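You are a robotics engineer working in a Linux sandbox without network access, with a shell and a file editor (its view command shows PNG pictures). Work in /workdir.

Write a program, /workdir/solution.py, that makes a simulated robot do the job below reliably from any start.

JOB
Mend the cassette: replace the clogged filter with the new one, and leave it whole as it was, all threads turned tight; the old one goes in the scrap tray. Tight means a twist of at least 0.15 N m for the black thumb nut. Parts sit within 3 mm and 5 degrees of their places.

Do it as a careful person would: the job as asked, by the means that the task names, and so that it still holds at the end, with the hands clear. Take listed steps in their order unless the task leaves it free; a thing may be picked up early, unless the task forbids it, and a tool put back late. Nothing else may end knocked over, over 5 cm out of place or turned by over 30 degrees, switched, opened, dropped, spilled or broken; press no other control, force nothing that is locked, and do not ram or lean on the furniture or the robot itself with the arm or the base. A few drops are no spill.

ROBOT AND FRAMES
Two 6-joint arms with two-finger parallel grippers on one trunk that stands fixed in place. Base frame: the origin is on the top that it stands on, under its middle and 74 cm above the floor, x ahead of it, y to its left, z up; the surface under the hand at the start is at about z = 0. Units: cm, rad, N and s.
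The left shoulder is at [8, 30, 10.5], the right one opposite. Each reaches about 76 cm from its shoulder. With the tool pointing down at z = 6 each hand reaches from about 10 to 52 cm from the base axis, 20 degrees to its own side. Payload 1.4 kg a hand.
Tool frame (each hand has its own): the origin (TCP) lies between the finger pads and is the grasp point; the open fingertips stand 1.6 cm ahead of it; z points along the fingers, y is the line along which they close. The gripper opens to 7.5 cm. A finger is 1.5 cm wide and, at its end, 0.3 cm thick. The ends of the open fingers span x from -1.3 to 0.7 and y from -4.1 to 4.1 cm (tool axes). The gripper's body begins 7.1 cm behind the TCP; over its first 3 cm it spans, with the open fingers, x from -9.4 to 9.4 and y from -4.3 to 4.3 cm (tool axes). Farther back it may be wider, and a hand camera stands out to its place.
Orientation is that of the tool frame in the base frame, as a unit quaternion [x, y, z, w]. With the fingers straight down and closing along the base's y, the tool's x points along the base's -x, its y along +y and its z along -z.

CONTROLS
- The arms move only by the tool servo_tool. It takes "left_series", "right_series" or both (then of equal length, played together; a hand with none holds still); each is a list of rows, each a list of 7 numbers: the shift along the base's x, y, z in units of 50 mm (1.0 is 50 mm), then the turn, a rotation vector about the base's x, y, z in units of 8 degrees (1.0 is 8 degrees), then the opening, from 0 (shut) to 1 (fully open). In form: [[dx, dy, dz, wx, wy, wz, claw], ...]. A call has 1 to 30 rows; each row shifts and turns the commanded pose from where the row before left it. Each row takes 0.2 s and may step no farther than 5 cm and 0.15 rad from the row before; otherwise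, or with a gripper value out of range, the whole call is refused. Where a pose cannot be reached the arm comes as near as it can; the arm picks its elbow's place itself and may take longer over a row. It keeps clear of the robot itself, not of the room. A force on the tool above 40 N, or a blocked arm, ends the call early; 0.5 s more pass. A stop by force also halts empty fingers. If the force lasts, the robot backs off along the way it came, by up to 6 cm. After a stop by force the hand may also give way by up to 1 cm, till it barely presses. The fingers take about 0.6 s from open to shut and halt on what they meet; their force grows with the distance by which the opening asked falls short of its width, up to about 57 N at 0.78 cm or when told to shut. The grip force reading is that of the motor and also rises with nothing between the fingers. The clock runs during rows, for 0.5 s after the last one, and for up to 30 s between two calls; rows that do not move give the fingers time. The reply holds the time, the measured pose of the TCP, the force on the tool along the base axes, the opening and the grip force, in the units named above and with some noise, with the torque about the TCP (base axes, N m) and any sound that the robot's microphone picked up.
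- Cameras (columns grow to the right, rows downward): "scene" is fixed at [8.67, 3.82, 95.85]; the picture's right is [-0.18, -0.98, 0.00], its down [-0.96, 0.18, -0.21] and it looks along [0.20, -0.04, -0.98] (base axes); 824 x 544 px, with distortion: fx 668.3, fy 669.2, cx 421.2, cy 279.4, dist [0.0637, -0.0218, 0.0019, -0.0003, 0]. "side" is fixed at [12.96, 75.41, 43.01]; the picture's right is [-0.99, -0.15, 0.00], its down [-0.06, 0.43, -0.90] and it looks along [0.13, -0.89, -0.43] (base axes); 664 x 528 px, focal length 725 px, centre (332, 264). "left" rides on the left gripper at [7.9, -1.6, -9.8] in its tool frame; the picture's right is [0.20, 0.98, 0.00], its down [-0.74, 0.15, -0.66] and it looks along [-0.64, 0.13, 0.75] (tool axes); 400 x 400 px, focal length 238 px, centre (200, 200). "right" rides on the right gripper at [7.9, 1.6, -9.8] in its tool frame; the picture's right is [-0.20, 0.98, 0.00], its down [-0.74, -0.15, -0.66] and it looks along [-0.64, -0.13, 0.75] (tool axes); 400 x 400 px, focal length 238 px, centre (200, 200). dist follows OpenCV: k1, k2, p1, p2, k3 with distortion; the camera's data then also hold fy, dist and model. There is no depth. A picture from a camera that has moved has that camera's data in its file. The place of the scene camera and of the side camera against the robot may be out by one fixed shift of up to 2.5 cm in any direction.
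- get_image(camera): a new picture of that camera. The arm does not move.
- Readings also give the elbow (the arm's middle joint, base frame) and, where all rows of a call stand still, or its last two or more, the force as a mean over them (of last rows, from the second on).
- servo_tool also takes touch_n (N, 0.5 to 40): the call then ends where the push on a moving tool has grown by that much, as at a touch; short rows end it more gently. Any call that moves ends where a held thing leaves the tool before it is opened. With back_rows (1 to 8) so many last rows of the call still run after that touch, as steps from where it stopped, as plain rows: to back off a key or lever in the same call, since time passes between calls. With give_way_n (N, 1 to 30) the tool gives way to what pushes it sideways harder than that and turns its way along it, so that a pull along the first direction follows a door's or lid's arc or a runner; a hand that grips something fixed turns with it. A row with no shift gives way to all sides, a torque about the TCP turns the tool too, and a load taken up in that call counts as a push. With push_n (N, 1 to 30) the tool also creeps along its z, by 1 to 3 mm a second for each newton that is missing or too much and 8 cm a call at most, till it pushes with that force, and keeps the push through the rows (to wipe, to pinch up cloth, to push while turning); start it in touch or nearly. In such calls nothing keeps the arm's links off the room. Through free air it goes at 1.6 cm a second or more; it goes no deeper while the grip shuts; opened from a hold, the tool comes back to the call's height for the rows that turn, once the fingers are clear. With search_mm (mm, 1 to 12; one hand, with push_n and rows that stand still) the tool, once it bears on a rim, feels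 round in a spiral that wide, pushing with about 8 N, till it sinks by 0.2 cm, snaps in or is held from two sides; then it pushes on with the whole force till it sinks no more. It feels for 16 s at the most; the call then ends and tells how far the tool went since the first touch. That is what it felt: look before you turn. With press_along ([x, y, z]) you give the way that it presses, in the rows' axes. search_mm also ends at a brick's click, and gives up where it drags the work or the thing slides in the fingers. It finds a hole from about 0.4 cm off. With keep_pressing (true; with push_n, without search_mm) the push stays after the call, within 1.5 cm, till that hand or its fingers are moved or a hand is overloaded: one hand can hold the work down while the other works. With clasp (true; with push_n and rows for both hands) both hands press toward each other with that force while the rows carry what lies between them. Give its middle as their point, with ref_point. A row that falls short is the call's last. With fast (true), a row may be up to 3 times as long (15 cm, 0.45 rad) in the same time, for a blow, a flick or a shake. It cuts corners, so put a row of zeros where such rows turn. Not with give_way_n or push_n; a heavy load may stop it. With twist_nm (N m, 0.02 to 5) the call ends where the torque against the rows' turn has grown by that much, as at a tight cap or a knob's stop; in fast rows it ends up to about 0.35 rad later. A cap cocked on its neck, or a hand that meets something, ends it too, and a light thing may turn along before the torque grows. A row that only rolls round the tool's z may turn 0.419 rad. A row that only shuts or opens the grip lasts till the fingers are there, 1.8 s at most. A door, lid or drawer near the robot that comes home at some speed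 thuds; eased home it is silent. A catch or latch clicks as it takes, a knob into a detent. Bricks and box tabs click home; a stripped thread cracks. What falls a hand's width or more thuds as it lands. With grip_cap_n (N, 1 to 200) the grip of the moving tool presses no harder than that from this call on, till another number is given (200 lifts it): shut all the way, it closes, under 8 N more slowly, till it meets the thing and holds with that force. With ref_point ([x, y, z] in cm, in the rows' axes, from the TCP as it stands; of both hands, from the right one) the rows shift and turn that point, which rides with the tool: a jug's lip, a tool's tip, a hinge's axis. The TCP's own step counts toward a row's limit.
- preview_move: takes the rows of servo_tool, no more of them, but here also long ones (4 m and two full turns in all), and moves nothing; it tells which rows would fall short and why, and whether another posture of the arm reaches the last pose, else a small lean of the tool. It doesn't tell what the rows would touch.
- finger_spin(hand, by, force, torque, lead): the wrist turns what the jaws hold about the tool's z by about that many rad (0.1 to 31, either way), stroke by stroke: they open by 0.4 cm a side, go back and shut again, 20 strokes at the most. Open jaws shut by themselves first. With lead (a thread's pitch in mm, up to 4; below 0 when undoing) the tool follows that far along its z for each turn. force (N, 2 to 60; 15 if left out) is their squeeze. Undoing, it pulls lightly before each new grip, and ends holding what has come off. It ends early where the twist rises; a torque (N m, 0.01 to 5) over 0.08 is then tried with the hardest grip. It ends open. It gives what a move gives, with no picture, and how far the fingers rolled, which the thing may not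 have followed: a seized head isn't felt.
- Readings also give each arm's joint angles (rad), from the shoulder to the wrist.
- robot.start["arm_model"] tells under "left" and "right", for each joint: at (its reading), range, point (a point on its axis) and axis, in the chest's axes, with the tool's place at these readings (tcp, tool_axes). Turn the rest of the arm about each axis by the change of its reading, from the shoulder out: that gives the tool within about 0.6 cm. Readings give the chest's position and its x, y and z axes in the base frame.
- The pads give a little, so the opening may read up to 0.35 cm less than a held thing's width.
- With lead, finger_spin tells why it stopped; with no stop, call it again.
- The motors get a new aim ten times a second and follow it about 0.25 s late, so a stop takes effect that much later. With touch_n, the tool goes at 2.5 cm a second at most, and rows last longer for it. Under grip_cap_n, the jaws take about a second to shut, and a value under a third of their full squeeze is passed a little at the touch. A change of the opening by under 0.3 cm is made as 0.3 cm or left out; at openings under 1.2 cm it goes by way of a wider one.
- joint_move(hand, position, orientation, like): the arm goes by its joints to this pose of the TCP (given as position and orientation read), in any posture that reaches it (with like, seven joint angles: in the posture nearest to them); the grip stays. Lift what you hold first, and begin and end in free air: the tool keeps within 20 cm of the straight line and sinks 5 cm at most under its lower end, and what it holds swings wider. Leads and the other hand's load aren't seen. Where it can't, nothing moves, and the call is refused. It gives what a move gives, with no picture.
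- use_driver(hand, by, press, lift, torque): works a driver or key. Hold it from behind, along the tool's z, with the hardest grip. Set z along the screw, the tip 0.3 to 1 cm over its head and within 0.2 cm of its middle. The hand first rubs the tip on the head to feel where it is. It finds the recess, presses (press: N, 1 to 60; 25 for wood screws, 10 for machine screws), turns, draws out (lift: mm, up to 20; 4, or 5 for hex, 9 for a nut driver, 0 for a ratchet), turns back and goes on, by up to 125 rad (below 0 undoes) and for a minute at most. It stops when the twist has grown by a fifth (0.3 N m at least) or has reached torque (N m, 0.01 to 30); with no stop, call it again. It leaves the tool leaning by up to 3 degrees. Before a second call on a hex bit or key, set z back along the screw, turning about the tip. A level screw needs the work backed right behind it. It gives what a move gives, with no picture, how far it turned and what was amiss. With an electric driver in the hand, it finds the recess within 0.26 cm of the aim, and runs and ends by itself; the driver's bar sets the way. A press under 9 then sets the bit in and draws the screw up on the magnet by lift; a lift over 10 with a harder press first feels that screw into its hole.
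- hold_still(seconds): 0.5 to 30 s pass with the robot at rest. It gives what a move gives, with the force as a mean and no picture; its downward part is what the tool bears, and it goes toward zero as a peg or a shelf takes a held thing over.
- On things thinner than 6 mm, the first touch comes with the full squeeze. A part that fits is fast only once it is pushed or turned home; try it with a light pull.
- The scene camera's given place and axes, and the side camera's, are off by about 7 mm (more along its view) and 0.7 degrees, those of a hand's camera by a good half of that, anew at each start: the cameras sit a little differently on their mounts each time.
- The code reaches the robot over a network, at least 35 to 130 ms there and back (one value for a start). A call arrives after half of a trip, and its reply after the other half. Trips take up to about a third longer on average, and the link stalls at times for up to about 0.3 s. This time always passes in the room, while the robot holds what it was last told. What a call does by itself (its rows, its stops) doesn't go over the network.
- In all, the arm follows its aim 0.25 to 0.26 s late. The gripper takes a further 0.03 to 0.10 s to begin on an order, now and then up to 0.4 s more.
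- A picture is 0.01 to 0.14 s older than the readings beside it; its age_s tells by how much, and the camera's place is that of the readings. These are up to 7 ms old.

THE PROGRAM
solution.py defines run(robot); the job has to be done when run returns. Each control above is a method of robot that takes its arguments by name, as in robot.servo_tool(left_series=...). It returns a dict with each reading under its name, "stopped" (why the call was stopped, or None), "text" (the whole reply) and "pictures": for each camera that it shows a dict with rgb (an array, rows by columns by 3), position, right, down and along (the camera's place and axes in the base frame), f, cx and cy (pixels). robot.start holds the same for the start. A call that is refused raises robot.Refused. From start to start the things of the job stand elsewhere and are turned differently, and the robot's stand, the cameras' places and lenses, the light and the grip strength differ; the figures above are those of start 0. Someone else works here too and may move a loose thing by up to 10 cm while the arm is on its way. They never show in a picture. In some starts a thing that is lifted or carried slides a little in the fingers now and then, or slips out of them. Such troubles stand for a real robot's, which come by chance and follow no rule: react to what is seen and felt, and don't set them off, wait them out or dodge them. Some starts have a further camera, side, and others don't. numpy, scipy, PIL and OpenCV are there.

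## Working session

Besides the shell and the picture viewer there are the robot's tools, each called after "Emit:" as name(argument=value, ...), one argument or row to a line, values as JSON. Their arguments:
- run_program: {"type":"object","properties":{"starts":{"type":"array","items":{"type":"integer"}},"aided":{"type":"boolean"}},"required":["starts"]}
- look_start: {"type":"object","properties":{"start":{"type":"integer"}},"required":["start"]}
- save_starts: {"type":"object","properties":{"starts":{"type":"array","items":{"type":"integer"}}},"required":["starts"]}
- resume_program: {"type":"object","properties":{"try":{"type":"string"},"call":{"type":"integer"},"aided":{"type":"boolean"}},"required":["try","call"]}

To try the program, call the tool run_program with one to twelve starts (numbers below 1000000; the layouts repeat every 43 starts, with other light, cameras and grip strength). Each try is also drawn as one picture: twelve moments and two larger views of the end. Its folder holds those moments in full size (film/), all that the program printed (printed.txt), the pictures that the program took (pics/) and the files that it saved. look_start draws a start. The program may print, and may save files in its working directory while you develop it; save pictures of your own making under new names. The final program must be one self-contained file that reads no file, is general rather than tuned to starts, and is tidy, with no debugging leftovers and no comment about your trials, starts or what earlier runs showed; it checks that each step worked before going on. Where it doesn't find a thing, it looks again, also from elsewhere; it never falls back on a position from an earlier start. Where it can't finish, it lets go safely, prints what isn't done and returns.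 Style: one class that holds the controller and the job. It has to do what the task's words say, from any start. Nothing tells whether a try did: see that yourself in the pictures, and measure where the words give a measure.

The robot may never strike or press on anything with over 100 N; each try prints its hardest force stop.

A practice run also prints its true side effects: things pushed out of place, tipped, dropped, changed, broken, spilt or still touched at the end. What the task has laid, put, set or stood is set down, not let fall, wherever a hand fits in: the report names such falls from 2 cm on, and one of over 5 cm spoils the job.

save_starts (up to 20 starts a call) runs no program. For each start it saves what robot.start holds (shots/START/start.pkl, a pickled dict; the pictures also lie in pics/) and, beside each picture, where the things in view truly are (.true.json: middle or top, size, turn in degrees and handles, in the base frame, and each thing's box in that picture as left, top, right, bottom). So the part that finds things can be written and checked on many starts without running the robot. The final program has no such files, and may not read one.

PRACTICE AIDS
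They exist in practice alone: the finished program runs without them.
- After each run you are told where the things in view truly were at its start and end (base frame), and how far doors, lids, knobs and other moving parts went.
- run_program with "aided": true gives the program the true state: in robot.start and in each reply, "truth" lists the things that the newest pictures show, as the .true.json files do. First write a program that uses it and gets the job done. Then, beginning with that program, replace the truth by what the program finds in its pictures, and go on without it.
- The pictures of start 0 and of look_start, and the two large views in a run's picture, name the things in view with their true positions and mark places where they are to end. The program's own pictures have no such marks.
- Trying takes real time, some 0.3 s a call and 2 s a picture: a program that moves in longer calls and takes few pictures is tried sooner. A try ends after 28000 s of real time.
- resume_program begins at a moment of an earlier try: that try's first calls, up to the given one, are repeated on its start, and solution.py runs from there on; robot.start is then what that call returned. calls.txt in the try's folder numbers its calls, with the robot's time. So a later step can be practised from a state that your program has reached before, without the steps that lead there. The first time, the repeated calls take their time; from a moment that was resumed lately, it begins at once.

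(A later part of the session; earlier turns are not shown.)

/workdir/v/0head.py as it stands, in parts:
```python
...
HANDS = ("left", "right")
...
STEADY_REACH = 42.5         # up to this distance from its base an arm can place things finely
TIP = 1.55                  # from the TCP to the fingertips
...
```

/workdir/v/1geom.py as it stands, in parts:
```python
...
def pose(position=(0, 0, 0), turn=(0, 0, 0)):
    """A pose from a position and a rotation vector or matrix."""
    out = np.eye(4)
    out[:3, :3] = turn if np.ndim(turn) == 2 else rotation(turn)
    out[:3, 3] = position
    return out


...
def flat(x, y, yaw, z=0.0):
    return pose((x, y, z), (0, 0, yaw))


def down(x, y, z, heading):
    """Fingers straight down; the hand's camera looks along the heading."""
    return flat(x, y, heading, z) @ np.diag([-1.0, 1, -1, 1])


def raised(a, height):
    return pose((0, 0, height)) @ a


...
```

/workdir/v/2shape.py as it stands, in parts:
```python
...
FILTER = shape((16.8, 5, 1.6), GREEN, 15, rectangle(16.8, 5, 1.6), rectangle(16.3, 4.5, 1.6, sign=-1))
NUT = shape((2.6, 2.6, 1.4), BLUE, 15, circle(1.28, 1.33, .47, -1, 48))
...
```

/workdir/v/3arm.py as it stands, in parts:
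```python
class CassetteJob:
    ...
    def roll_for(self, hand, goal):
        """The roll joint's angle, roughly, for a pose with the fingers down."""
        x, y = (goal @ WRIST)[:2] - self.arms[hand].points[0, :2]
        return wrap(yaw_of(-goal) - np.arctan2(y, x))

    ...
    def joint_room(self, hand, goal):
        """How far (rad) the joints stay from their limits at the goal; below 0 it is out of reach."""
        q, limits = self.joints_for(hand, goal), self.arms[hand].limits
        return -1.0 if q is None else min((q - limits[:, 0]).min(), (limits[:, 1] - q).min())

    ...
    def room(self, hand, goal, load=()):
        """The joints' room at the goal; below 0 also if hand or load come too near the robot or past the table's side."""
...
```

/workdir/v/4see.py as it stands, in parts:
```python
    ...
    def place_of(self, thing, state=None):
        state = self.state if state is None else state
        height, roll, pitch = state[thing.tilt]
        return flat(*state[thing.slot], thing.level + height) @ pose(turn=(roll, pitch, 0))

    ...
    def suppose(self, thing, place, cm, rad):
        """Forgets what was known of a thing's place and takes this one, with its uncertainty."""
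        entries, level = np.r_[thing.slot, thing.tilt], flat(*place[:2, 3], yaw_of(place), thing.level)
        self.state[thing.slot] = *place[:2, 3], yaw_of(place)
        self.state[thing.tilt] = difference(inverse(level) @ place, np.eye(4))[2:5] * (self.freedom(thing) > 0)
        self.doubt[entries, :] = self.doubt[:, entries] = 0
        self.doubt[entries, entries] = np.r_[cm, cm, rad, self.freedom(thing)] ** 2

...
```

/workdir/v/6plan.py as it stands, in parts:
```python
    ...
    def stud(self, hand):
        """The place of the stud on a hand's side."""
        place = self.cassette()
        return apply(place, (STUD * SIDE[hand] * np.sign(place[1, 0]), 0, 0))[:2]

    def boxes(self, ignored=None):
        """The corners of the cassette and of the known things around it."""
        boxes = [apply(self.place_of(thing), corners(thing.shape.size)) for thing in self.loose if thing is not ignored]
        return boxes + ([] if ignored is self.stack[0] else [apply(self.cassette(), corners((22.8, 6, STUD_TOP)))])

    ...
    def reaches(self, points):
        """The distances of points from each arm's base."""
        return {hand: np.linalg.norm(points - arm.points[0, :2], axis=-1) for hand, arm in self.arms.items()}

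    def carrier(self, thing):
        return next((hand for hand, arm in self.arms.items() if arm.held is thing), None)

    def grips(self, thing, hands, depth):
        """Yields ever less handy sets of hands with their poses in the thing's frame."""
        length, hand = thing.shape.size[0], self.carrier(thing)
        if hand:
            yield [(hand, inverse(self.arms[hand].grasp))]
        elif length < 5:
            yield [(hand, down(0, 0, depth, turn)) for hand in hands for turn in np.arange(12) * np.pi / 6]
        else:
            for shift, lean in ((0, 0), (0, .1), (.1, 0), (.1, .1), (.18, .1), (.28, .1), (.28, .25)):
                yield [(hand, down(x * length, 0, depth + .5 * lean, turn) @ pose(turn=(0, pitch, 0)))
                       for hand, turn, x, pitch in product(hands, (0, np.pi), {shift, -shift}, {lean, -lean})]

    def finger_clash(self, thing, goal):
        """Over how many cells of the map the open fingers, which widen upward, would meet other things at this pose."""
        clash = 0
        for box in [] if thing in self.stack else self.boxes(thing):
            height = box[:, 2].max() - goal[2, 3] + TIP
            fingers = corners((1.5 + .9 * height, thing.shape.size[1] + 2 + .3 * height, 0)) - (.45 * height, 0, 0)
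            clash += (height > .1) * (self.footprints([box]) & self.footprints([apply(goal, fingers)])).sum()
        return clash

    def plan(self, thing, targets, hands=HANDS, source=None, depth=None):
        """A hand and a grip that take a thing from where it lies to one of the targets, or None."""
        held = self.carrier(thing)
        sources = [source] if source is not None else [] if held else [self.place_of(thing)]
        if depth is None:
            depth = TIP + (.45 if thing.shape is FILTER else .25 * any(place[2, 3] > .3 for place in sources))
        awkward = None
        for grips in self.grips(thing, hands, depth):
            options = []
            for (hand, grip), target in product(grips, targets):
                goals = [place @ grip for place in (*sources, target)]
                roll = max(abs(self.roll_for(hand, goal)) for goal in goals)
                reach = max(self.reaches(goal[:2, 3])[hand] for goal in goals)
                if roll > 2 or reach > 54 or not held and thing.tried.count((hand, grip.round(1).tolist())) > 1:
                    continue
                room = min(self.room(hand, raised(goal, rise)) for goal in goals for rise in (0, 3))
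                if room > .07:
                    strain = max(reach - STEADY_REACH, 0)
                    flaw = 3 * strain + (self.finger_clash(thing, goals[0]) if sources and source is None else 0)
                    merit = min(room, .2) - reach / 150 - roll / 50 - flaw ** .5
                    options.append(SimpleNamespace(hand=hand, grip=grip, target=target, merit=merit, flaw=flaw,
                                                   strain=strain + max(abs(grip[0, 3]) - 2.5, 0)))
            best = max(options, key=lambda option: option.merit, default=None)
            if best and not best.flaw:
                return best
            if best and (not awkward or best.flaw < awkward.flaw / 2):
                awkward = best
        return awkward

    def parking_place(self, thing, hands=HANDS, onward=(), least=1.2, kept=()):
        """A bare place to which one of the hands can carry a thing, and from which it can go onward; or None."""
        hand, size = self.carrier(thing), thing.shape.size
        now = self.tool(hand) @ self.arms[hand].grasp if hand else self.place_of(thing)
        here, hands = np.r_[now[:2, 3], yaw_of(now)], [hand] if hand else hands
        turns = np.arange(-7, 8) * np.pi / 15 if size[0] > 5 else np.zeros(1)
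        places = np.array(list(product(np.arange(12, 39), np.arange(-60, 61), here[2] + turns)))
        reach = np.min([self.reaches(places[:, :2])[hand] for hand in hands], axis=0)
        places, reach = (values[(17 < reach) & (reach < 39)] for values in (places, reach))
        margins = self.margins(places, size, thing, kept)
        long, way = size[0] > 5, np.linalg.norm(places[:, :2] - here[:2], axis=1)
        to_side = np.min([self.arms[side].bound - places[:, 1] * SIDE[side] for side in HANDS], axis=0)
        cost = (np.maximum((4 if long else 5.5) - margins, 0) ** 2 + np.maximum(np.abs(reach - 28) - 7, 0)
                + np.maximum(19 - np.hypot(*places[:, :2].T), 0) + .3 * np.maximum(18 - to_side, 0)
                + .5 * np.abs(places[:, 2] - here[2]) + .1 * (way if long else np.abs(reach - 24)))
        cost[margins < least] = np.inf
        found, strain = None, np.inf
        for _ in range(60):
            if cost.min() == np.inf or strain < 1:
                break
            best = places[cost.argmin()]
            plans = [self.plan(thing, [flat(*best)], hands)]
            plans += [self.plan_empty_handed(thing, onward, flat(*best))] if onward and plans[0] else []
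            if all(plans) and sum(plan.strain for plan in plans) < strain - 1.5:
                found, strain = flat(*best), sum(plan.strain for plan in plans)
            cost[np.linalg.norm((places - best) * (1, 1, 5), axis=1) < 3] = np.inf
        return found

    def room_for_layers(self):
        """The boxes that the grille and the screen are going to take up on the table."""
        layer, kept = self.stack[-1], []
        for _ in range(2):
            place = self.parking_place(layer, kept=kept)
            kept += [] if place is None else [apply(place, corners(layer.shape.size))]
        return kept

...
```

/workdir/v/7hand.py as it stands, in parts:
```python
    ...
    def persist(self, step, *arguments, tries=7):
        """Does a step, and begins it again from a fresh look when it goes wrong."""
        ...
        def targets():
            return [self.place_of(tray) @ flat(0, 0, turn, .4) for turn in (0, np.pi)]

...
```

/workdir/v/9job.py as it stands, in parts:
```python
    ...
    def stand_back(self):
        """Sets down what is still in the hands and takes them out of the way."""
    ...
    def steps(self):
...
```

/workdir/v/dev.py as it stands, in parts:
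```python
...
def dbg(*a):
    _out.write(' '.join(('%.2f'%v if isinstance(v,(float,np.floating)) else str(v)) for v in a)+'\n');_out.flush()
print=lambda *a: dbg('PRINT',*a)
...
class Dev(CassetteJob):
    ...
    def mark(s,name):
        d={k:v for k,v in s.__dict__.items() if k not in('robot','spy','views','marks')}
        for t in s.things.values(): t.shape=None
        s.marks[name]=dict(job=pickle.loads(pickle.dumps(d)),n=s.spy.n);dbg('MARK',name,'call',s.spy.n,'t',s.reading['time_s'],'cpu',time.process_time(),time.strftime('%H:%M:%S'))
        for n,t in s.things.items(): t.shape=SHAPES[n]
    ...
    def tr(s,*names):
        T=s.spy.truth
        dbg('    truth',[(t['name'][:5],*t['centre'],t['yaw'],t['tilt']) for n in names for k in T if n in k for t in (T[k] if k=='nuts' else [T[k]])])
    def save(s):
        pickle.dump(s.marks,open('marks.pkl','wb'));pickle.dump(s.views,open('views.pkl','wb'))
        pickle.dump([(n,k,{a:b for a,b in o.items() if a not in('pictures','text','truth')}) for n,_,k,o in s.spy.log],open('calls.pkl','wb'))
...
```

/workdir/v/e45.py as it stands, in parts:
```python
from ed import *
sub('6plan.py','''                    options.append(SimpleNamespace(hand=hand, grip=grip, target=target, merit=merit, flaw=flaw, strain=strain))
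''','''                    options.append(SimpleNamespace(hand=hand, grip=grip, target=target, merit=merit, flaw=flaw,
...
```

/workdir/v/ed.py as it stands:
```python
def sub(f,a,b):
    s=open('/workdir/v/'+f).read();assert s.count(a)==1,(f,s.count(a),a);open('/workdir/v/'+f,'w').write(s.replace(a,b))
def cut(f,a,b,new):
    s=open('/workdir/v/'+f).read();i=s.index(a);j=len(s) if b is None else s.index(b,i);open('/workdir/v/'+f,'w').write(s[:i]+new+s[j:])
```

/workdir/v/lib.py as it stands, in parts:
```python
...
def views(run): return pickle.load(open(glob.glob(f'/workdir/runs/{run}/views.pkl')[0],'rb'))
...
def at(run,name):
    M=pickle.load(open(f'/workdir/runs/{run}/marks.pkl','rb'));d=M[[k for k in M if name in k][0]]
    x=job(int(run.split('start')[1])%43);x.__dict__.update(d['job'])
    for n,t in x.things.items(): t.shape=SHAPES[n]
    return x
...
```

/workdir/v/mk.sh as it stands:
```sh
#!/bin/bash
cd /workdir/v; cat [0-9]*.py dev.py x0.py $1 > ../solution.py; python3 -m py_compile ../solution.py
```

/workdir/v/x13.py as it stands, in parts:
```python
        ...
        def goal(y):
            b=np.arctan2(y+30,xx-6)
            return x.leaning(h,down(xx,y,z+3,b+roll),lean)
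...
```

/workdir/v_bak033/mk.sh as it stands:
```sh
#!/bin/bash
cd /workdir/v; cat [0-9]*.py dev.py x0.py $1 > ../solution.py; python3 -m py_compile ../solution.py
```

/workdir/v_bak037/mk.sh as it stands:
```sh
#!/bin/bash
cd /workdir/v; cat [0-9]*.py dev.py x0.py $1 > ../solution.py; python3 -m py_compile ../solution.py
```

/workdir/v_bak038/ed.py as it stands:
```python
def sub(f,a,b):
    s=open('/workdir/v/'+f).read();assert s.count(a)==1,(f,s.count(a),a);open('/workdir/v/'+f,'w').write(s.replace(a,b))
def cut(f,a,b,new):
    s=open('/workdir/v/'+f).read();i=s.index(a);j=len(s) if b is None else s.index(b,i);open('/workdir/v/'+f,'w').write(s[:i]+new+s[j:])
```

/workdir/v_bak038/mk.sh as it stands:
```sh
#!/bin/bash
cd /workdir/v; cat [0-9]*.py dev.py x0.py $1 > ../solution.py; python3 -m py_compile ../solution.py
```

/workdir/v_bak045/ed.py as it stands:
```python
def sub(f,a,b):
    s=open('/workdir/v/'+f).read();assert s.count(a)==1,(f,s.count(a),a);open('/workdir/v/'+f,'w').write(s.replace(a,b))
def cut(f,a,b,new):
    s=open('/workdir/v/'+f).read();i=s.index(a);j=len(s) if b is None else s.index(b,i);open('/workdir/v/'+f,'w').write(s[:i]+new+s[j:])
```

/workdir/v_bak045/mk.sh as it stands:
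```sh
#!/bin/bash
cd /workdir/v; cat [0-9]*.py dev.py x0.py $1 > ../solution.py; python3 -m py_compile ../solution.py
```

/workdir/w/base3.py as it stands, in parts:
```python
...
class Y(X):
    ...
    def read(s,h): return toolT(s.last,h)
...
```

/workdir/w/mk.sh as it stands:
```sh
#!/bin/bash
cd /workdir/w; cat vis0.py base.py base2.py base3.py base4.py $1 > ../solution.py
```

View /workdir/runs/045_start90/film.png

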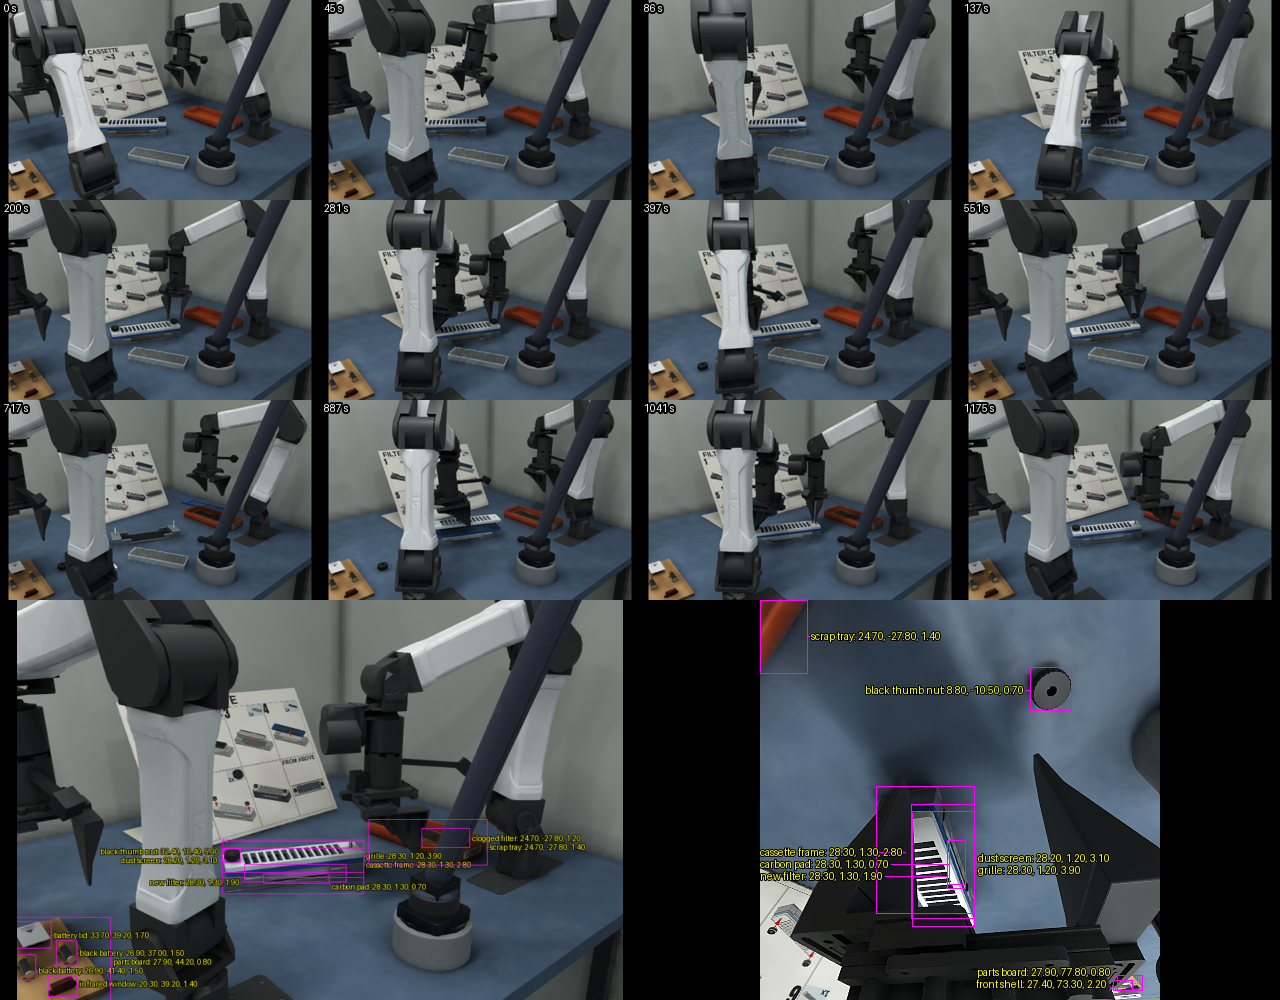

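```bash
cd /workdir/v; cat lib.py; grep -n "HAND_OUTLINE\|HAND_BALLS" -A3 2shape.py | head -30; cat 5find.py
```

```text
import pickle,time,sys,glob,os
sys.path.append('/workdir/w')
from mont import mont
exec(''.join(open('/workdir/v/'+f).read() for f in sorted(os.listdir('/workdir/v')) if f[0].isdigit() and f.endswith('.py')))
np.set_printoptions(precision=2,suppress=True,linewidth=200)
class Fake:
    class Refused(Exception): pass
def job(s):
    r=Fake();r.start=pickle.load(open(f'/workdir/shots/{s}/start.pkl','rb'));return CassetteJob(r)
def views(run): return pickle.load(open(glob.glob(f'/workdir/runs/{run}/views.pkl')[0],'rb'))
D6=np.array([1,1,1,57.3,57.3,57.3])
def xyt(T): return np.r_[T[:3,3],np.degrees(yaw_of(T))]
def at(run,name):
    M=pickle.load(open(f'/workdir/runs/{run}/marks.pkl','rb'));d=M[[k for k in M if name in k][0]]
    x=job(int(run.split('start')[1])%43);x.__dict__.update(d['job'])
    for n,t in x.things.items(): t.shape=SHAPES[n]
    return x
def mapimg(x,k=3):
    im=np.dstack([np.where(x.votes>0,200,np.where(x.votes<0,60,120))]*3).astype(np.uint8)
    im[x.footprints(x.boxes())>0]=(0,0,255)
    return cv2.resize(np.ascontiguousarray(im.transpose(1,0,2)[::-1,::-1])[20:,30:-30],None,fx=k,fy=k,interpolation=0)
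62:HAND_BALLS = np.array([(-4.4, 0, -10, 5.5), (2, 0, -10, 4.3), (8.6, 0, -10.5, 3.3), (-4.4, 0, -16.6, 4.5)])  # x, y, z, radius
63:HAND_OUTLINE = np.array([(-9, -5, -8), (-9, 5, -8), (3, -6, -8), (3, 6, -8), (9.5, -2, -10), (9.5, 2, -10)])
64-LEFT_CAMERA = pose((7.865, -1.627, -9.766), rotation(turn_of(np.array(
65-    [[.2026, -.7385, -.6431], [.9793, .1531, .1327], [0, -.6566, .7542]]))))
66-

    def spot(self, view, thing, middle, radius):
        """The best fit of a thing around a point, but not onto a like thing that is known there."""
        def fitted(place, start=None):
            guess, _, spread = self.expect(view, thing, place)
            spread = spread + np.diag([1, 1, *self.freedom(thing), .07]) ** 2
            fit = self.fit(view, thing, guess, spread, start, (12, 8) * (thing.fallen and start is None))
            fit.place, fit.score = eye @ fit.pose, fit.share ** 2 * fit.matched.mean() ** .5
            return fit

        eye, yaw = self.eye(view.hand, view.q, view.slack), self.state[thing.slot][2]
        others = [self.state[other.slot][:2] for other in self.loose if other is not thing and other.shape is thing.shape]
        others += [self.stud(hand) for hand in HANDS if thing.shape is NUT and self.undone[hand] is not None]
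        levels = (0, 1.5, 3, 4.5) if thing.fallen else (thing.level,)
        pitches = (0, -.15, .15) if self.freedom(thing)[2] else (0,)
        fits = [fitted(place @ flat(0, 0, np.pi * (np.cos(yaw_of(place) - yaw) < 0)) @ pose(turn=(0, pitch, 0)))
                for level in levels for place in self.candidates(view, thing, middle, radius, level) for pitch in pitches
                if all(np.linalg.norm(place[:2, 3] - other) > 2 for other in others)]
        best = max(fits, key=lambda fit: fit.score, default=None)
        if best and thing.name == "grille" and best.share > .45:
            place = best.place if thing.fallen else flat(*best.place[:2, 3], yaw_of(best.place), thing.level)
            shifts = [pose((slots * SLOT, 0, 0)) for slots in (-4, -3, -2, -1, 1, 2, 3, 4)]
            best = max([best, *(fitted(place @ shift, best.pose @ shift) for shift in shifts)],
                       key=lambda fit: fit.share + .05 * fit.matched.mean() - .012 * np.linalg.norm(fit.place[:2, 3] - middle))
        return best

    def recognise(self, view, thing):
        """Finds a thing in a view and learns from it. Returns how far from its supposed place it was, or None."""
        def convincing(fit, share=.84, shown=.2):
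            return fit and fit.share > share and fit.shown.mean() > shown and fit.surprise < 30

        before = self.place_of(thing)
        guess, slope, spread = self.expect(view, thing)
        fit = self.fit(view, thing, guess, spread)
        if not convincing(fit, .93) or np.trace(spread[:2, :2]) > .3:
            found = self.spot(view, thing, before[:2, 3], 12)
            fits = [fit] + ([self.fit(view, thing, guess, spread, found.pose)] if found else [])
            fit = max(fits, key=lambda fit: fit.share * (fit.shown.mean() > .2) - .003 * fit.surprise)
            if convincing(found, max(.84, convincing(fit) * (fit.share + .06)), .45):
                off, errors = np.linalg.norm((found.place - before)[:3, 3]), np.r_[self.arms[view.hand].errors]
                if off < 4.5:  # then the arm's model may be at fault as well
                    self.doubt[errors, errors] += np.r_[off / 4, off / 4, .15 * ERROR_SPREAD[2:]] ** 2
                self.suppose(thing, found.place, 3, .3)
                guess, slope, spread = self.expect(view, thing)
                fit = found
            elif not convincing(fit):
                return None
        spread = spread + np.diag(max(5 * (.92 - fit.share), thing.shape.vague) * np.repeat((1, .05), 3)) ** 2
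        self.learn(self.fit(view, thing, guess, spread, fit.pose), guess, slope, spread)
        change = difference(self.place_of(thing), before)
        return np.linalg.norm(change[:3]) + np.linalg.norm(change[3:]) * (thing.shape.size[0] - thing.shape.size[1]) / 2

    def see(self, hand, thing):
        return self.recognise(self.photograph(hand), thing)

    def viewpoints(self, hand, place, size):
        """Yields poses of the tool from which its camera shows a thing of this size well, the best first."""
        arm = self.arms[hand]
        points = apply(place, np.mgrid[-1:1:9j, -1:1:3j, 1:2].reshape(3, -1).T * (size[0] / 2 + .7, size[1] / 2 + .7, size[2]))
        hidden, heading, options = cv2.dilate(self.blind_spots(hand), np.ones((9, 9))), yaw_of(-self.tool(hand)), []
        heights = [(CARRY, 0)] if arm.held else [(CARRY + .7, 0), (13, 0), (16, 0), (16, .2)]
        for turn, (z, lean), back, aside in product(np.arange(12) * np.pi / 6 + yaw_of(place), heights,
                                                    (-3, 0, 3, 6, 10, 15), (-6, 0, 6)):
            goal = self.aloft(hand, self.leaning(hand, down(*place[:2, 3], z, turn) @ pose((back, aside, 0)), lean))
            if 12 < goal[0, 3] < (36 if arm.held else 41) and abs(self.roll_for(hand, goal)) < 1.9:
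                seen = apply(inverse(goal @ arm.camera), points)
                cells = np.clip(project(arm.lens, seen), 0, len(hidden) - 1).astype(int)
                unseen = hidden[cells[:, 1], cells[:, 0]].mean()
                if unseen < .5:
                    options.append((unseen + np.linalg.norm(seen, axis=1).mean() / 60
                                    + .03 * abs(wrap(turn - heading)) + .2 * lean, goal))
        for _, goal in sorted(options, key=lambda option: option[0])[:400]:
            if self.room(hand, goal, self.hulls(hand)[2:]) > .05:
                yield goal

    def locate(self, hand, thing, looks=1):
        """Looks at a thing from so many sides. Returns whether it was seen."""
        sides, seen = [], 0
        for _ in range(looks + 2):
            goal = next((goal for goal in self.viewpoints(hand, self.place_of(thing), thing.shape.size)
                         if all(abs(wrap(yaw_of(goal) - side)) > .7 for side in sides)), None)
            if goal is None or seen >= looks:
                break
            sides.append(yaw_of(goal))
            self.travel(hand, goal)
            off = self.see(hand, thing)
            if off is not None:
                sides, seen = ([], .5) if off > 4 else (sides, int(seen) + 1)
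        return seen > 0

    def survey(self):
        """Yields views of all the table that the empty hands can reach, the middle first."""
        for hand in sorted(HANDS, key=lambda hand: self.arms[hand].resting):
            arm = self.arms[hand]
            for bearing, far, roll in ((-.55, 1, 0), (-1.1, 1, 0), (-1.1, 0, 0), (-.5, 0, 0), (0, 0, .1), (0, 0, 1.2),
                                       (0, 1, 1.2), (0, 1, 0), (.6, 1, 0)):
                radius, z, lean = (31, 17, .12) if far else (18, 16, 0)
                upright = flat(*arm.points[0, :2], bearing * SIDE[hand]) @ down(radius, 0, z, roll * SIDE[hand])
                goal = next((goal for goal in (self.leaning(hand, upright, angle) for angle in np.arange(lean, .45, .04))
                             if self.room(hand, goal) > .02), None)
                if goal is not None and not arm.held:
                    self.travel(hand, goal)
                    yield self.photograph(hand)

    def nearer_hands(self, thing):
        return sorted(HANDS, key=lambda hand: -SIDE[hand] * self.state[thing.slot][1])

    def search(self, thing, views):
        """Searches views for a thing and has a closer look at the likeliest places. Returns whether it was found."""
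        def verify(fit):
            self.suppose(thing, fit.place, 2, .1)
            return any(self.locate(hand, thing, 1 + thing.fallen) for hand in self.nearer_hands(thing))

        hints = []
        for view in views:
            eye = self.eye(view.hand, view.q, view.slack)
            fit = self.spot(view, thing, eye[:2, 3] + 17 * eye[:2, 2], 19)
            if fit and fit.share > .93 and fit.score > .65:
                if verify(fit):
                    return True
            elif fit:
                hints.append(fit)
        return any(verify(fit) for fit in sorted(hints, key=lambda fit: -fit.score)[:3])

    def find(self, thing, hand=None):
        """Looks for a thing where it was last, and failing that all over the table."""
        hands = sorted(self.nearer_hands(thing), key=lambda other: other != hand)
        if not (any(self.locate(other, thing, 1 + thing.fallen) for other in hands) or self.search(thing, self.survey())):
            raise Trouble(f"the {thing.name} cannot be found")
```

```bash
cd /workdir/v; cat > t51.py <<'EOF'
from lib import *
x=at('045_start90','tighten the left');nut=x.things['right nut']
for h in HANDS: x.arms[h].resting=False;x.arms[h].clamping=False
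x.loose=[nut]
print('rows x=4..16; columns y=0..-50 step 2')
for X in range(4,18,2):
    row=''
    for Y in range(0,-52,-2):
        x.suppose(nut,flat(X,Y,0.3,0),.1,.1)
        p=x.plan(nut,[flat(28,-15,t,0) for t in np.arange(12)*np.pi/6])
        q=x.plan(nut,[flat(28,15,t,0) for t in np.arange(12)*np.pi/6])
        row+=' '+(p.hand[0] if p else q.hand[0].upper() if q else '.')
    print('%2d'%X,row)
x.suppose(nut,flat(8.8,-10.5,0,0),.1,.1)
for t in np.arange(12)*np.pi/6:
    g=down(8.8,-10.5,1.55,t);print('%.2f roll %.2f room %.2f jr %.2f'%(t,x.roll_for('right',g),x.room('right',g),x.joint_room('right',g)), 'left %.2f %.2f'%(x.roll_for('left',g),x.room('left',g)))
EOF
python3 t51.py
```

```text
rows x=4..16; columns y=0..-50 step 2
 4  . . . . . . . r l l . . . . . . . . . . . . . . . .
 6  . . . . . . r r l . . . . . . . . . . . . . . . . .
 8  . . . . . . r r . . . . . . . . . . . . . . . . . .
10  . . . . . r r r l l . . . . . . . . . . . . . . . .
12  . . . r r r r r r l . . . . . . . . . . . . . . . .
14  r l r r r r r r r . . . . . . . . . . . . . . . . .
16  r r r r r r r r r r . . . . . . . . . . . . . . . .
0.00 roll -1.22 room -1.00 jr 0.63 left 1.39 -1.00
0.52 roll -0.75 room -1.00 jr 0.63 left 1.92 -1.00
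1.05 roll -0.31 room 0.63 jr 0.63 left 2.48 -0.43
1.57 roll 0.12 room -1.00 jr 0.63 left 3.06 -1.00
2.09 roll 0.55 room -1.00 jr 0.63 left -2.63 -1.00
2.62 roll 1.00 room -1.00 jr 0.63 left -2.07 -1.00
3.14 roll 1.49 room -1.00 jr 0.56 left -1.53 -1.00
3.67 roll 2.04 room -1.00 jr 0.00 left -1.02 0.46
4.19 roll 2.66 room -1.00 jr -0.62 left -0.54 -1.00
4.71 roll -2.96 room -1.00 jr -0.87 left -0.06 -1.00
5.24 roll -2.31 room -1.00 jr -0.23 left 0.41 -1.00
5.76 roll -1.73 room -1.00 jr 0.34 left 0.89 -1.00
```

```bash
cd /workdir/v; cat > /tmp/e47.py <<'EOF'
import sys; sys.path.insert(0,'/workdir/v')
from ed import *
sub('6plan.py','''            yield [(hand, down(0, 0, depth, turn)) for hand in hands for turn in np.arange(12) * np.pi / 6]
''','''            for first, lean in ((0, 0), (.5, 0), (0, .25), (.5, .25)):
                yield [(hand, down(0, 0, depth + .5 * lean, turn) @ pose(turn=(0, pitch, 0)))
                       for hand, turn, pitch in product(hands, np.arange(first, 12) * np.pi / 6, {lean, -lean})]
''')
sub('6plan.py','''                if roll > 2 or reach > 54 or not held and thing.tried.count((hand, grip.round(1).tolist())) > 1:
                    continue
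''','''                askew = thing.shape is NUT and target[2, 3] > 1 and grip[2, 2] > -.98
                if roll > 2 or reach > 54 or askew or not held and thing.tried.count((hand, grip.round(1).tolist())) > 1:
                    continue
''')
sub('6plan.py','''        cost = (np.maximum((4 if long else 5.5) - margins, 0) ** 2 + np.maximum(np.abs(reach - 28) - 7, 0)
                + np.maximum(19 - np.hypot(*places[:, :2].T), 0) + .3 * np.maximum(18 - to_side, 0)
                + .5 * np.abs(places[:, 2] - here[2]) + .1 * (way if long else np.abs(reach - 24)))
''','''        to_mast = np.hypot(*places[:, :2].T)
        cost = (np.maximum((4 if long else 5.5) - margins, 0) ** 2 + np.maximum(np.abs(reach - 28) - 7, 0)
                + np.maximum(19 - to_mast, 0) + .3 * np.maximum(18 - to_side, 0) + .5 * np.abs(places[:, 2] - here[2])
                + (.1 * way if long else .2 * np.abs(reach - 26) + .5 * np.maximum(22 - to_mast, 0)))
''')
EOF
python3 /tmp/e47.py; python3 - <<'EOF'
s=open('/workdir/v/t51.py').read()
s=s[:s.index('x.suppose(nut,flat(8.8')].replace('range(4,18,2)','range(2,24,2)')
open('/workdir/v/t51.py','w').write(s+'print(time.process_time())')
EOF
python3 t51.py; grep -h "set_down" ../runs/04[5]*/dbg.txt | head -0; for d in ../runs/045* ../runs/038*; do grep -h "parking_place .* nut" $d/dbg.txt | head -2 | sed 's/.*-> //' | tr '\n' ' '; echo; done
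```

```text
Still running in the background as job /tmp/bash_jobs.1000/b281b1d29e0f (pid 12542).
```

```bash
kill -- -$(cat /tmp/bash_jobs.1000/b281b1d29e0f/pid); cd /workdir/v; cat > /tmp/e48.py <<'EOF'
import sys; sys.path.insert(0,'/workdir/v')
from ed import *
cut('6plan.py','    def plan(self, thing, targets','    def parking_place','''    def access(self, hand, goal):
        """The joints' room at a pose and just over it; below 0 if the hand cannot work there."""
        if abs(self.roll_for(hand, goal)) > 2 or self.reaches(goal[:2, 3])[hand] > 54:
            return -1.0
        room = self.room(hand, goal)
        return room if room < 0 else min(room, self.room(hand, raised(goal, 3)))

    def options(self, thing, hand, grip, sources, targets):
        """Yields the ways in which a hand with this grip can carry a thing to one of the targets."""
        at_source = min((self.access(hand, place @ grip) for place in sources), default=1)
        if at_source < .07 or sources and thing.tried.count((hand, grip.round(1).tolist())) > 1:
            return
        clash = sum(self.finger_clash(thing, place @ grip) for place in sources)
        for target in targets:
            room, goals = min(at_source, self.access(hand, target @ grip)), [place @ grip for place in (*sources, target)]
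            askew = thing.shape is NUT and target[2, 3] > 1 and grip[2, 2] > -.98
            if room > .07 and not askew:
                roll = max(abs(self.roll_for(hand, goal)) for goal in goals)
                reach = max(self.reaches(goal[:2, 3])[hand] for goal in goals)
                strain = max(reach - STEADY_REACH, 0)
                flaw = 3 * strain + clash
                yield SimpleNamespace(hand=hand, grip=grip, target=target, flaw=flaw,
                                      merit=min(room, .2) - reach / 150 - roll / 50 - flaw ** .5,
                                      strain=strain + max(abs(grip[0, 3]) - 2.5, 0))

    def plan(self, thing, targets, hands=HANDS, source=None, depth=None):
        """A hand and a grip that take a thing from where it lies to one of the targets, or None."""
        sources = [source] if source is not None else [] if self.carrier(thing) else [self.place_of(thing)]
        if depth is None:
            depth = TIP + (.45 if thing.shape is FILTER else .25 * any(place[2, 3] > .3 for place in sources))
        awkward = None
        for grips in self.grips(thing, hands, depth):
            best = max((option for hand, grip in grips for option in self.options(thing, hand, grip, sources, targets)),
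                       key=lambda option: option.merit, default=None)
            if best and not best.flaw:
                return best
            if best and (not awkward or best.flaw < awkward.flaw / 2):
                awkward = best
        return awkward

''')
sub('6plan.py','''        for box in [] if thing in self.stack else self.boxes(thing):''','''        for box in self.boxes(thing) if any(other is thing for other in self.loose) else ():''')
EOF
python3 /tmp/e48.py; timeout 500 python3 t51.py; for d in ../runs/045* ../runs/038*; do grep -h "parking_place .* nut" $d/dbg.txt | head -2 | sed 's/.*-> //' | tr '\n' ' '; echo; done | tr -s ' ' | paste - - -
```

```text
rows x=4..16; columns y=0..-50 step 2
 2  . . . . . . l r l l . . . . . . . . . . . . . . . .
 4  . . . . . . r r l l . . . . . . . . . . . . . . . .
 6  . . . . . . r r l l . . . . . . . . . . . . . . . .
 8  . . . . . r r r l l . . . . . . . . . . . . . . . .
10  . . . . r r r r l l . . . . . . . . . . . . . . . .
12  . . r r r r r r r l . . . . . . . . . . . . . . . .
14  r r r r r r r r r l . . . . . . . . . . . . . . . .
16  r r r r r r r r r r l . . . . . . . . . . . . . . .
18  r r r r r r r r r r r . . . . . . . . . r . . . . .
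20  r r r r r r r r r r r r r . . . . r r r r . . . . .
22  r r r r r r r r r r r r r r r r r r r r r . . . . .
212.965095858
[28. 33. 0. 26.1] [ 30. -34. 0. 26.] 	[ 38. 24. 0. -18.42] [ 24. -41. 0. -20.64] 	[29. 28. 0. 5.75] [ 15. -11. 0. 11.09] 
[ 12. 14. 0. -21.46] [ 38. -31. 0. -21.87] 	[ 27. 30. 0. -18.53] [ 15. -11. 0. -22.72] 	[35. 27. 0. 19.13] [ 38. -33. 0. 19.5] 
[28. 28. 0. 14.6] [ 36. -15. 0. 13.61] 	[ 30. 28. 0. -14.65] [ 36. -12. 0. -16.93] 	[ 33. 28. 0. -21.96] [ 37. -36. 0. -20.62] 
[28. 21. 0. 0.19] [19. -7. 0. 4.16] 	[30. 28. 0. 16.09] [ 30. -40. 0. 14.6] 	[17. -6. 0. 17.53] [ 37. -28. 0. 18.4] 
[25. 6. 0. 1.94] [ 26. -40. 0. -1.58] 	[36. 30. 0. 24.83] [ 30. -32. 0. 21.95] 	[17. 15. 0. 21.18] [ 22. -44. 0. 20.03] 
[ 35. 27. 0. -19.04] [ 27. -14. 0. -22.28] 	[ 13. 11. 0. -17.9] [ 36. -16. 0. -15.51] 	[ 18. 4. 0. -24.07] [ 26. -41. 0. -20.66] 
[ 24. 23. 0. -13.63] [ 16. -11. 0. -14.03] 	[14. 11. 0. -5.46] [ 30. -29. 0. -2.83] 	[29. 18. 0. -8.41] [ 23. -44. 0. -10.03] 
[38. 10. 0. 17.35] [ 28. -40. 0. 17.2] 	[38. 28. 0. -5.76] [24. 29. 0. -5.43] 	[18. 13. 0. 24.65] [ 18. -13. 0. 26.05] 
```

```bash
cd /workdir/v; cat > x20.py <<'EOF'
RESUME=('045_start90','tighten the left nut')
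def _grips(s,thing,hands,depth):
    sets=list(CassetteJob.grips(s,thing,hands,depth))
    if thing.shape is NUT and not s.carrier(thing) and thing in s.loose and s.state[thing.slot][0]<11 and np.allclose(s.place_of(thing)[1,3],-10.5,atol=2): return sets[2:]
    return sets
Dev.grips=_grips
def exp(x):
    for name,step,*a in x.steps()[11:]:
        x.persist(step,*a);x.tr('frame','screen','grille','nut','filter');x.mark(name);x.save()
    x.stand_back()
    dbg('ALL DONE')
EOF
./mk.sh x20.py
```

```text
(no output)
```

Emit:
resume_program(
  try="045_start90",
  call=569,
  aided=true,
)

```text
start 90: the program ran to its end; ended at 1174 s after 19 calls; force stops 0; side effects: none; picture: runs/046_start90/film.png
truly, at the start (base frame, cm): cassette frame middle [35.0, 2.2, 2.8], turned -126.0 degrees; carbon pad middle [35.0, 2.2, 0.7], turned -126.0 degrees; new filter middle [14.9, 7.2, 0.8], turned -150.0 degrees; dust screen middle [35.0, 2.2, 3.1], turned -126.0 degrees; grille middle [35.0, 2.2, 3.9], turned -126.0 degrees; black thumb nut middle [40.9, 10.2, 5.0], turned -126.0 degrees; black thumb nut middle [29.0, -5.9, 5.0], turned -126.0 degrees; clogged filter middle [35.0, 2.2, 1.9], turned -126.0 degrees; battery lid middle [33.7, 39.2, 1.7], turned -90.0 degrees; black battery middle [26.9, 37.0, 1.5], turned -90.0 degrees; scrap tray middle [24.7, -27.8, 1.4], turned -87.0 degrees; black battery middle [26.9, 41.4, 1.5], turned -90.0 degrees; parts board middle [27.9, 44.2, 0.8], turned -90.0 degrees; infrared window middle [20.3, 39.2, 1.4], turned -87.0 degrees; filter cassette leaflet middle [58.6, -6.0, 13.3], turned -87.0 degrees; remote control leaflet middle [53.3, 61.0, 13.3], turned -90.0 degrees
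truly, at the end (base frame, cm): cassette frame middle [28.3, 1.3, 2.8], turned -114.0 degrees; carbon pad middle [28.3, 1.3, 0.7], turned -114.0 degrees; new filter middle [28.3, 1.3, 1.9], turned -114.0 degrees; dust screen middle [28.2, 1.2, 3.1], turned -114.0 degrees; grille middle [28.3, 1.2, 3.9], turned -114.0 degrees; black thumb nut middle [32.4, 10.4, 5.0], turned 127.0 degrees; black thumb nut middle [8.8, -10.5, 0.7], turned -169.0 degrees; clogged filter middle [24.7, -27.8, 1.2], turned -177.0 degrees; black battery middle [26.9, 37.0, 1.5], turned -90.0 degrees; black battery middle [26.9, 41.4, 1.5], turned -90.0 degrees; infrared window middle [20.3, 39.2, 1.4], turned -87.0 degrees; parts board middle [27.9, 44.2, 0.8], turned -90.0 degrees; battery lid middle [33.7, 39.2, 1.7], turned -90.0 degrees; scrap tray middle [24.7, -27.8, 1.4], turned -87.0 degrees; remote control leaflet middle [53.3, 61.0, 13.3], turned -90.0 degrees; front shell middle [27.4, 73.3, 2.2], turned -89.0 degrees
```

```bash
cd /workdir/runs; grep -v "learn\|settle\|descend\|parking_place grille" 046*/dbg.txt | cut -c1-150 | head -48
```

```text
screw_on right @ 569 1137.90
 start_nut right @ 569 1137.90
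  take right nut .. .. @ 569 1137.90
   recognise view right nut -> 0.03
   grasp right [  15.09  -10.9     1.55 -112.64] 2.60 20 @ 573 1148.30
PRINT Trying again: the right hand did not get its grip.
screw_on right @ 585 1171.50
 start_nut right @ 585 1171.50
  take right nut .. .. @ 585 1171.50
   recognise view right nut -> 6.38
PRINT Trying again: the right nut was not where it had been.
screw_on right @ 588 1174.00
 start_nut right @ 588 1174.00
  take right nut .. .. @ 588 1174.00
   park right nut @ 588 1174.00
    parking_place right nut .. .. 1.20 .. -> None
PRINT Trying again: there is no room to put the right nut down.
screw_on right @ 588 1174.00
 start_nut right @ 588 1174.00
  take right nut .. .. @ 588 1174.00
   park right nut @ 588 1174.00
    parking_place right nut .. .. 1.20 .. -> None
PRINT Trying again: there is no room to put the right nut down.
screw_on right @ 588 1174.00
 start_nut right @ 588 1174.00
  take right nut .. .. @ 588 1174.00
   park right nut @ 588 1174.00
    parking_place right nut .. .. 1.20 .. -> None
PRINT Trying again: there is no room to put the right nut down.
screw_on right @ 588 1174.00
 start_nut right @ 588 1174.00
  take right nut .. .. @ 588 1174.00
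   park right nut @ 588 1174.00
    parking_place right nut .. .. 1.20 .. -> None
PRINT Trying again: there is no room to put the right nut down.
screw_on right @ 588 1174.00
 start_nut right @ 588 1174.00
  take right nut .. .. @ 588 1174.00
   park right nut @ 588 1174.00
    parking_place right nut .. .. 1.20 .. -> None
Traceback (most recent call last):
  File "solution.py", line 1697, in run
    try: exp(x)
         ~~~^^^
  File "solution.py", line 1709, in exp
    x.persist(step,*a);x.tr('frame','screen','grille','nut','filter');x.mark(name);x.save()
    ~~~~~~~~~^^^^^^^^^
  File "solution.py", line 1055, in persist
```

```bash
cd /workdir/v; cat > t52.py <<'EOF'
from lib import *
x=at('045_start90','tighten the left');nut=x.things['right nut'];V=views('046_start90');x.state=V[-1]['state'];print(x.state[nut.slot],[(a.resting,a.clamping) for a in x.arms.values()])
x.suppose(nut,flat(8.7,-10.5,-.4,0),.1,.1)
for gs in x.grips(nut,HANDS,TIP):
    print([(h[0],round(x.access(h,x.place_of(nut)@g),2)) for h,g in gs if x.access(h,x.place_of(nut)@g)>0])
T=[flat(*x.stud('right'),t,4.9) for t in np.arange(12)*np.pi/6]
t=time.time();print(x.plan(nut,T,['right']),time.time()-t)
kept=x.room_for_layers();print([k.mean(0) for k in kept])
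t=time.time();print(x.parking_place(nut,HANDS,T,1.2,kept),time.time()-t)
t=time.time();print(x.parking_place(nut,HANDS,T,1.2,()),time.time()-t)
EOF
timeout 550 python3 t52.py
```

```text
[ 15.09 -10.9   -0.4 ] [(False, False), (False, False)]
[]
[('l', np.float64(0.37)), ('r', np.float64(0.5))]
[('l', np.float64(0.55)), ('r', np.float64(0.57))]
[('l', np.float64(0.22)), ('r', np.float64(0.57))]
namespace(hand='right', grip=array([[-0.26, -0.97,  0.  ,  0.  ],
       [-0.97,  0.26,  0.  ,  0.  ],
       [ 0.  ,  0.  , -1.  ,  1.55],
       [ 0.  ,  0.  ,  0.  ,  1.  ]]), target=array([[ 1.  ,  0.  ,  0.  , 24.53],
       [ 0.  ,  1.  ,  0.  , -7.33],
       [ 0.  ,  0.  ,  1.  ,  4.9 ],
       [ 0.  ,  0.  ,  0.  ,  1.  ]]), flaw=np.uint64(0), merit=np.float64(-0.0037759424395701954), strain=0) 0.031331777572631836
[array([19. ,  7. ,  0.4]), array([32. , 21. ,  0.4])]
[[  0.92   0.39   0.    33.  ]
 [ -0.39   0.92   0.   -14.  ]
 [  0.     0.     1.     0.  ]
 [  0.     0.     0.     1.  ]] 0.34021663665771484
[[ 0.92  0.39  0.   20.  ]
 [-0.39  0.92  0.    9.  ]
 [ 0.    0.    1.    0.  ]
 [ 0.    0.    0.    1.  ]] 0.6146299839019775
```

```bash
cd /workdir/v; sed -i "s/thing in s.loose and/any(o is thing for o in s.loose) and/" x20.py; ./mk.sh x20.py
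```

```text
(no output)
```

Emit:
resume_program(
  try="045_start90",
  call=569,
  aided=true,
)

```text
start 90: the program ran to its end; ended at 1494 s after 187 calls; force stops 0; side effects: none; picture: runs/047_start90/film.png
truly, at the start (base frame, cm): cassette frame middle [35.0, 2.2, 2.8], turned -126.0 degrees; carbon pad middle [35.0, 2.2, 0.7], turned -126.0 degrees; new filter middle [14.9, 7.2, 0.8], turned -150.0 degrees; dust screen middle [35.0, 2.2, 3.1], turned -126.0 degrees; grille middle [35.0, 2.2, 3.9], turned -126.0 degrees; black thumb nut middle [40.9, 10.2, 5.0], turned -126.0 degrees; black thumb nut middle [29.0, -5.9, 5.0], turned -126.0 degrees; clogged filter middle [35.0, 2.2, 1.9], turned -126.0 degrees; battery lid middle [33.7, 39.2, 1.7], turned -90.0 degrees; black battery middle [26.9, 37.0, 1.5], turned -90.0 degrees; scrap tray middle [24.7, -27.8, 1.4], turned -87.0 degrees; black battery middle [26.9, 41.4, 1.5], turned -90.0 degrees; parts board middle [27.9, 44.2, 0.8], turned -90.0 degrees; infrared window middle [20.3, 39.2, 1.4], turned -87.0 degrees; filter cassette leaflet middle [58.6, -6.0, 13.3], turned -87.0 degrees; remote control leaflet middle [53.3, 61.0, 13.3], turned -90.0 degrees
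truly, at the end (base frame, cm): cassette frame middle [34.9, 2.3, 2.8], turned -127.0 degrees; carbon pad middle [34.9, 2.3, 0.7], turned -127.0 degrees; new filter middle [34.9, 2.3, 1.9], turned -127.0 degrees; dust screen middle [34.8, 2.3, 3.1], turned -127.0 degrees; grille middle [34.9, 2.3, 3.9], turned -127.0 degrees; black thumb nut middle [40.9, 10.3, 5.0], turned 114.0 degrees; black thumb nut middle [28.9, -5.7, 5.0], turned 77.0 degrees; clogged filter middle [24.7, -27.8, 1.2], turned -177.0 degrees; scrap tray top [24.7, -27.8, 0.4], turned -87.0 degrees; black battery middle [26.9, 37.0, 1.5], turned -90.0 degrees; black battery middle [26.9, 41.4, 1.5], turned -90.0 degrees; infrared window middle [20.3, 39.2, 1.4], turned -87.0 degrees; battery lid middle [33.7, 39.2, 1.7], turned -90.0 degrees; parts board middle [27.9, 44.2, 0.8], turned -90.0 degrees; scrap tray middle [24.7, -27.8, 1.4], turned -87.0 degrees
```

```bash
cd /workdir/runs; grep -v "learn\|settle\|descend\|parking_place grille\|recognise\|tilt" 047*/dbg.txt | cut -c1-150 | tail -n +9 | head -48
```

```text
PRINT Trying again: the right nut was not where it had been.
screw_on right @ 588 1173.90
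 start_nut right @ 588 1173.90
  take right nut .. .. @ 588 1173.90
   park right nut @ 588 1173.90
    parking_place right nut .. .. 1.20 .. -> [ 33.   -14.     0.   -22.63]
    take right nut .. .. @ 588 1173.90
     grasp right [   8.74  -10.12    1.68 -124.23] 2.60 20 @ 591 1178.40
       grasp 3 [-0.01 -0.06 -0.02 -0.02 -0.01 -0.  ]
      grasp 4 [ 0.01 -0.01 -0.   -0.02  0.01  0.  ]
    set_down right [ 33.   -14.     0.   -22.63] @ 604 1203.10
       grasp 5 [-0.    0.    0.   -0.02 -0.03 -0.01]
   grasp right [  32.98  -14.01    1.55 -142.86] 2.60 20 @ 616 1221.80
     grasp 7 [-0.04 -0.08 -0.   -0.02  0.01  0.  ]
  locate right grille 2 @ 626 1239.40
     grasp 8 [0. 0. 0. 0. 0. 0.]
     grasp 9 [0. 0. 0. 0. 0. 0.]
    grasp 10 [ 0.   -0.01 -0.   -0.01  0.01 -0.  ]
  feel_nut right [ 24.07  -7.36   0.   -83.13] @ 632 1248.60
    grasp 11 [ 0.04  0.04 -0.   -0.01  0.02  0.  ]
  guide_home right [ 24.09  -7.38   4.92 -83.13] 0.68 @ 638 1258.80
     grasp 12 [-0.   -0.   -0.   -0.03 -0.01 -0.  ]
      grasp 13 [-0.   -0.01 -0.   -0.02 -0.01 -0.  ]
   sunk right [ 24.15  -7.38   6.63 156.87] 0.25 -> True
      grasp 14 [ 0.01 -0.   -0.   -0.02  0.   -0.  ]
   sunk right [ 24.15  -7.38   6.35 156.87] 0.50 -> True
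 clamp left @ 653 1282.80
  grasp left [  32.03   10.75    6.15 -176.38] 2.60 10 @ 657 1292.80
 grasp right [ 24.15  -7.48   6.76 156.6 ] 2.60 30 @ 668 1314.40
 stroke_range right -> [-2.14  2.04]
   !! 714 1425.00 {'stopped': 'stopped in row 25 (right hand): the torque grew by the amount asked; the commanded pose is now the measured one'}
 tighten right -2.14 @ 714 1425.00
    truth [('casse', 28.3, 1.1, 2.8, -117.0, 0), ('dust ', 28.2, 1.1, 3.1, -117.0, 0), ('grill', 28.3, 1.1, 3.9, -117.0, 0), ('black', 32.9, 10.0, 5.0
MARK tighten the right nut call 734 t 1446.60 cpu 4.99 07:13:28
find grille @ 734 1446.60
 locate left grille 1 @ 734 1446.60
shift_cassette [34.71  2.72  0.94] @ 737 1453.00
 grasp left [28.16  1.61  3.8  64.01] 5.60 40 @ 740 1458.50
 find grille left @ 753 1486.80
  locate left grille 1 @ 753 1486.80
    truth [('casse', 34.9, 2.3, 2.8, -127.0, 0), ('dust ', 34.8, 2.3, 3.1, -127.0, 0), ('grill', 34.9, 2.3, 3.9, -127.0, 0), ('black', 40.9, 10.3, 5.0
MARK put the cassette back in its place call 755 t 1488.70 cpu 6.14 07:14:18
ALL DONE
```

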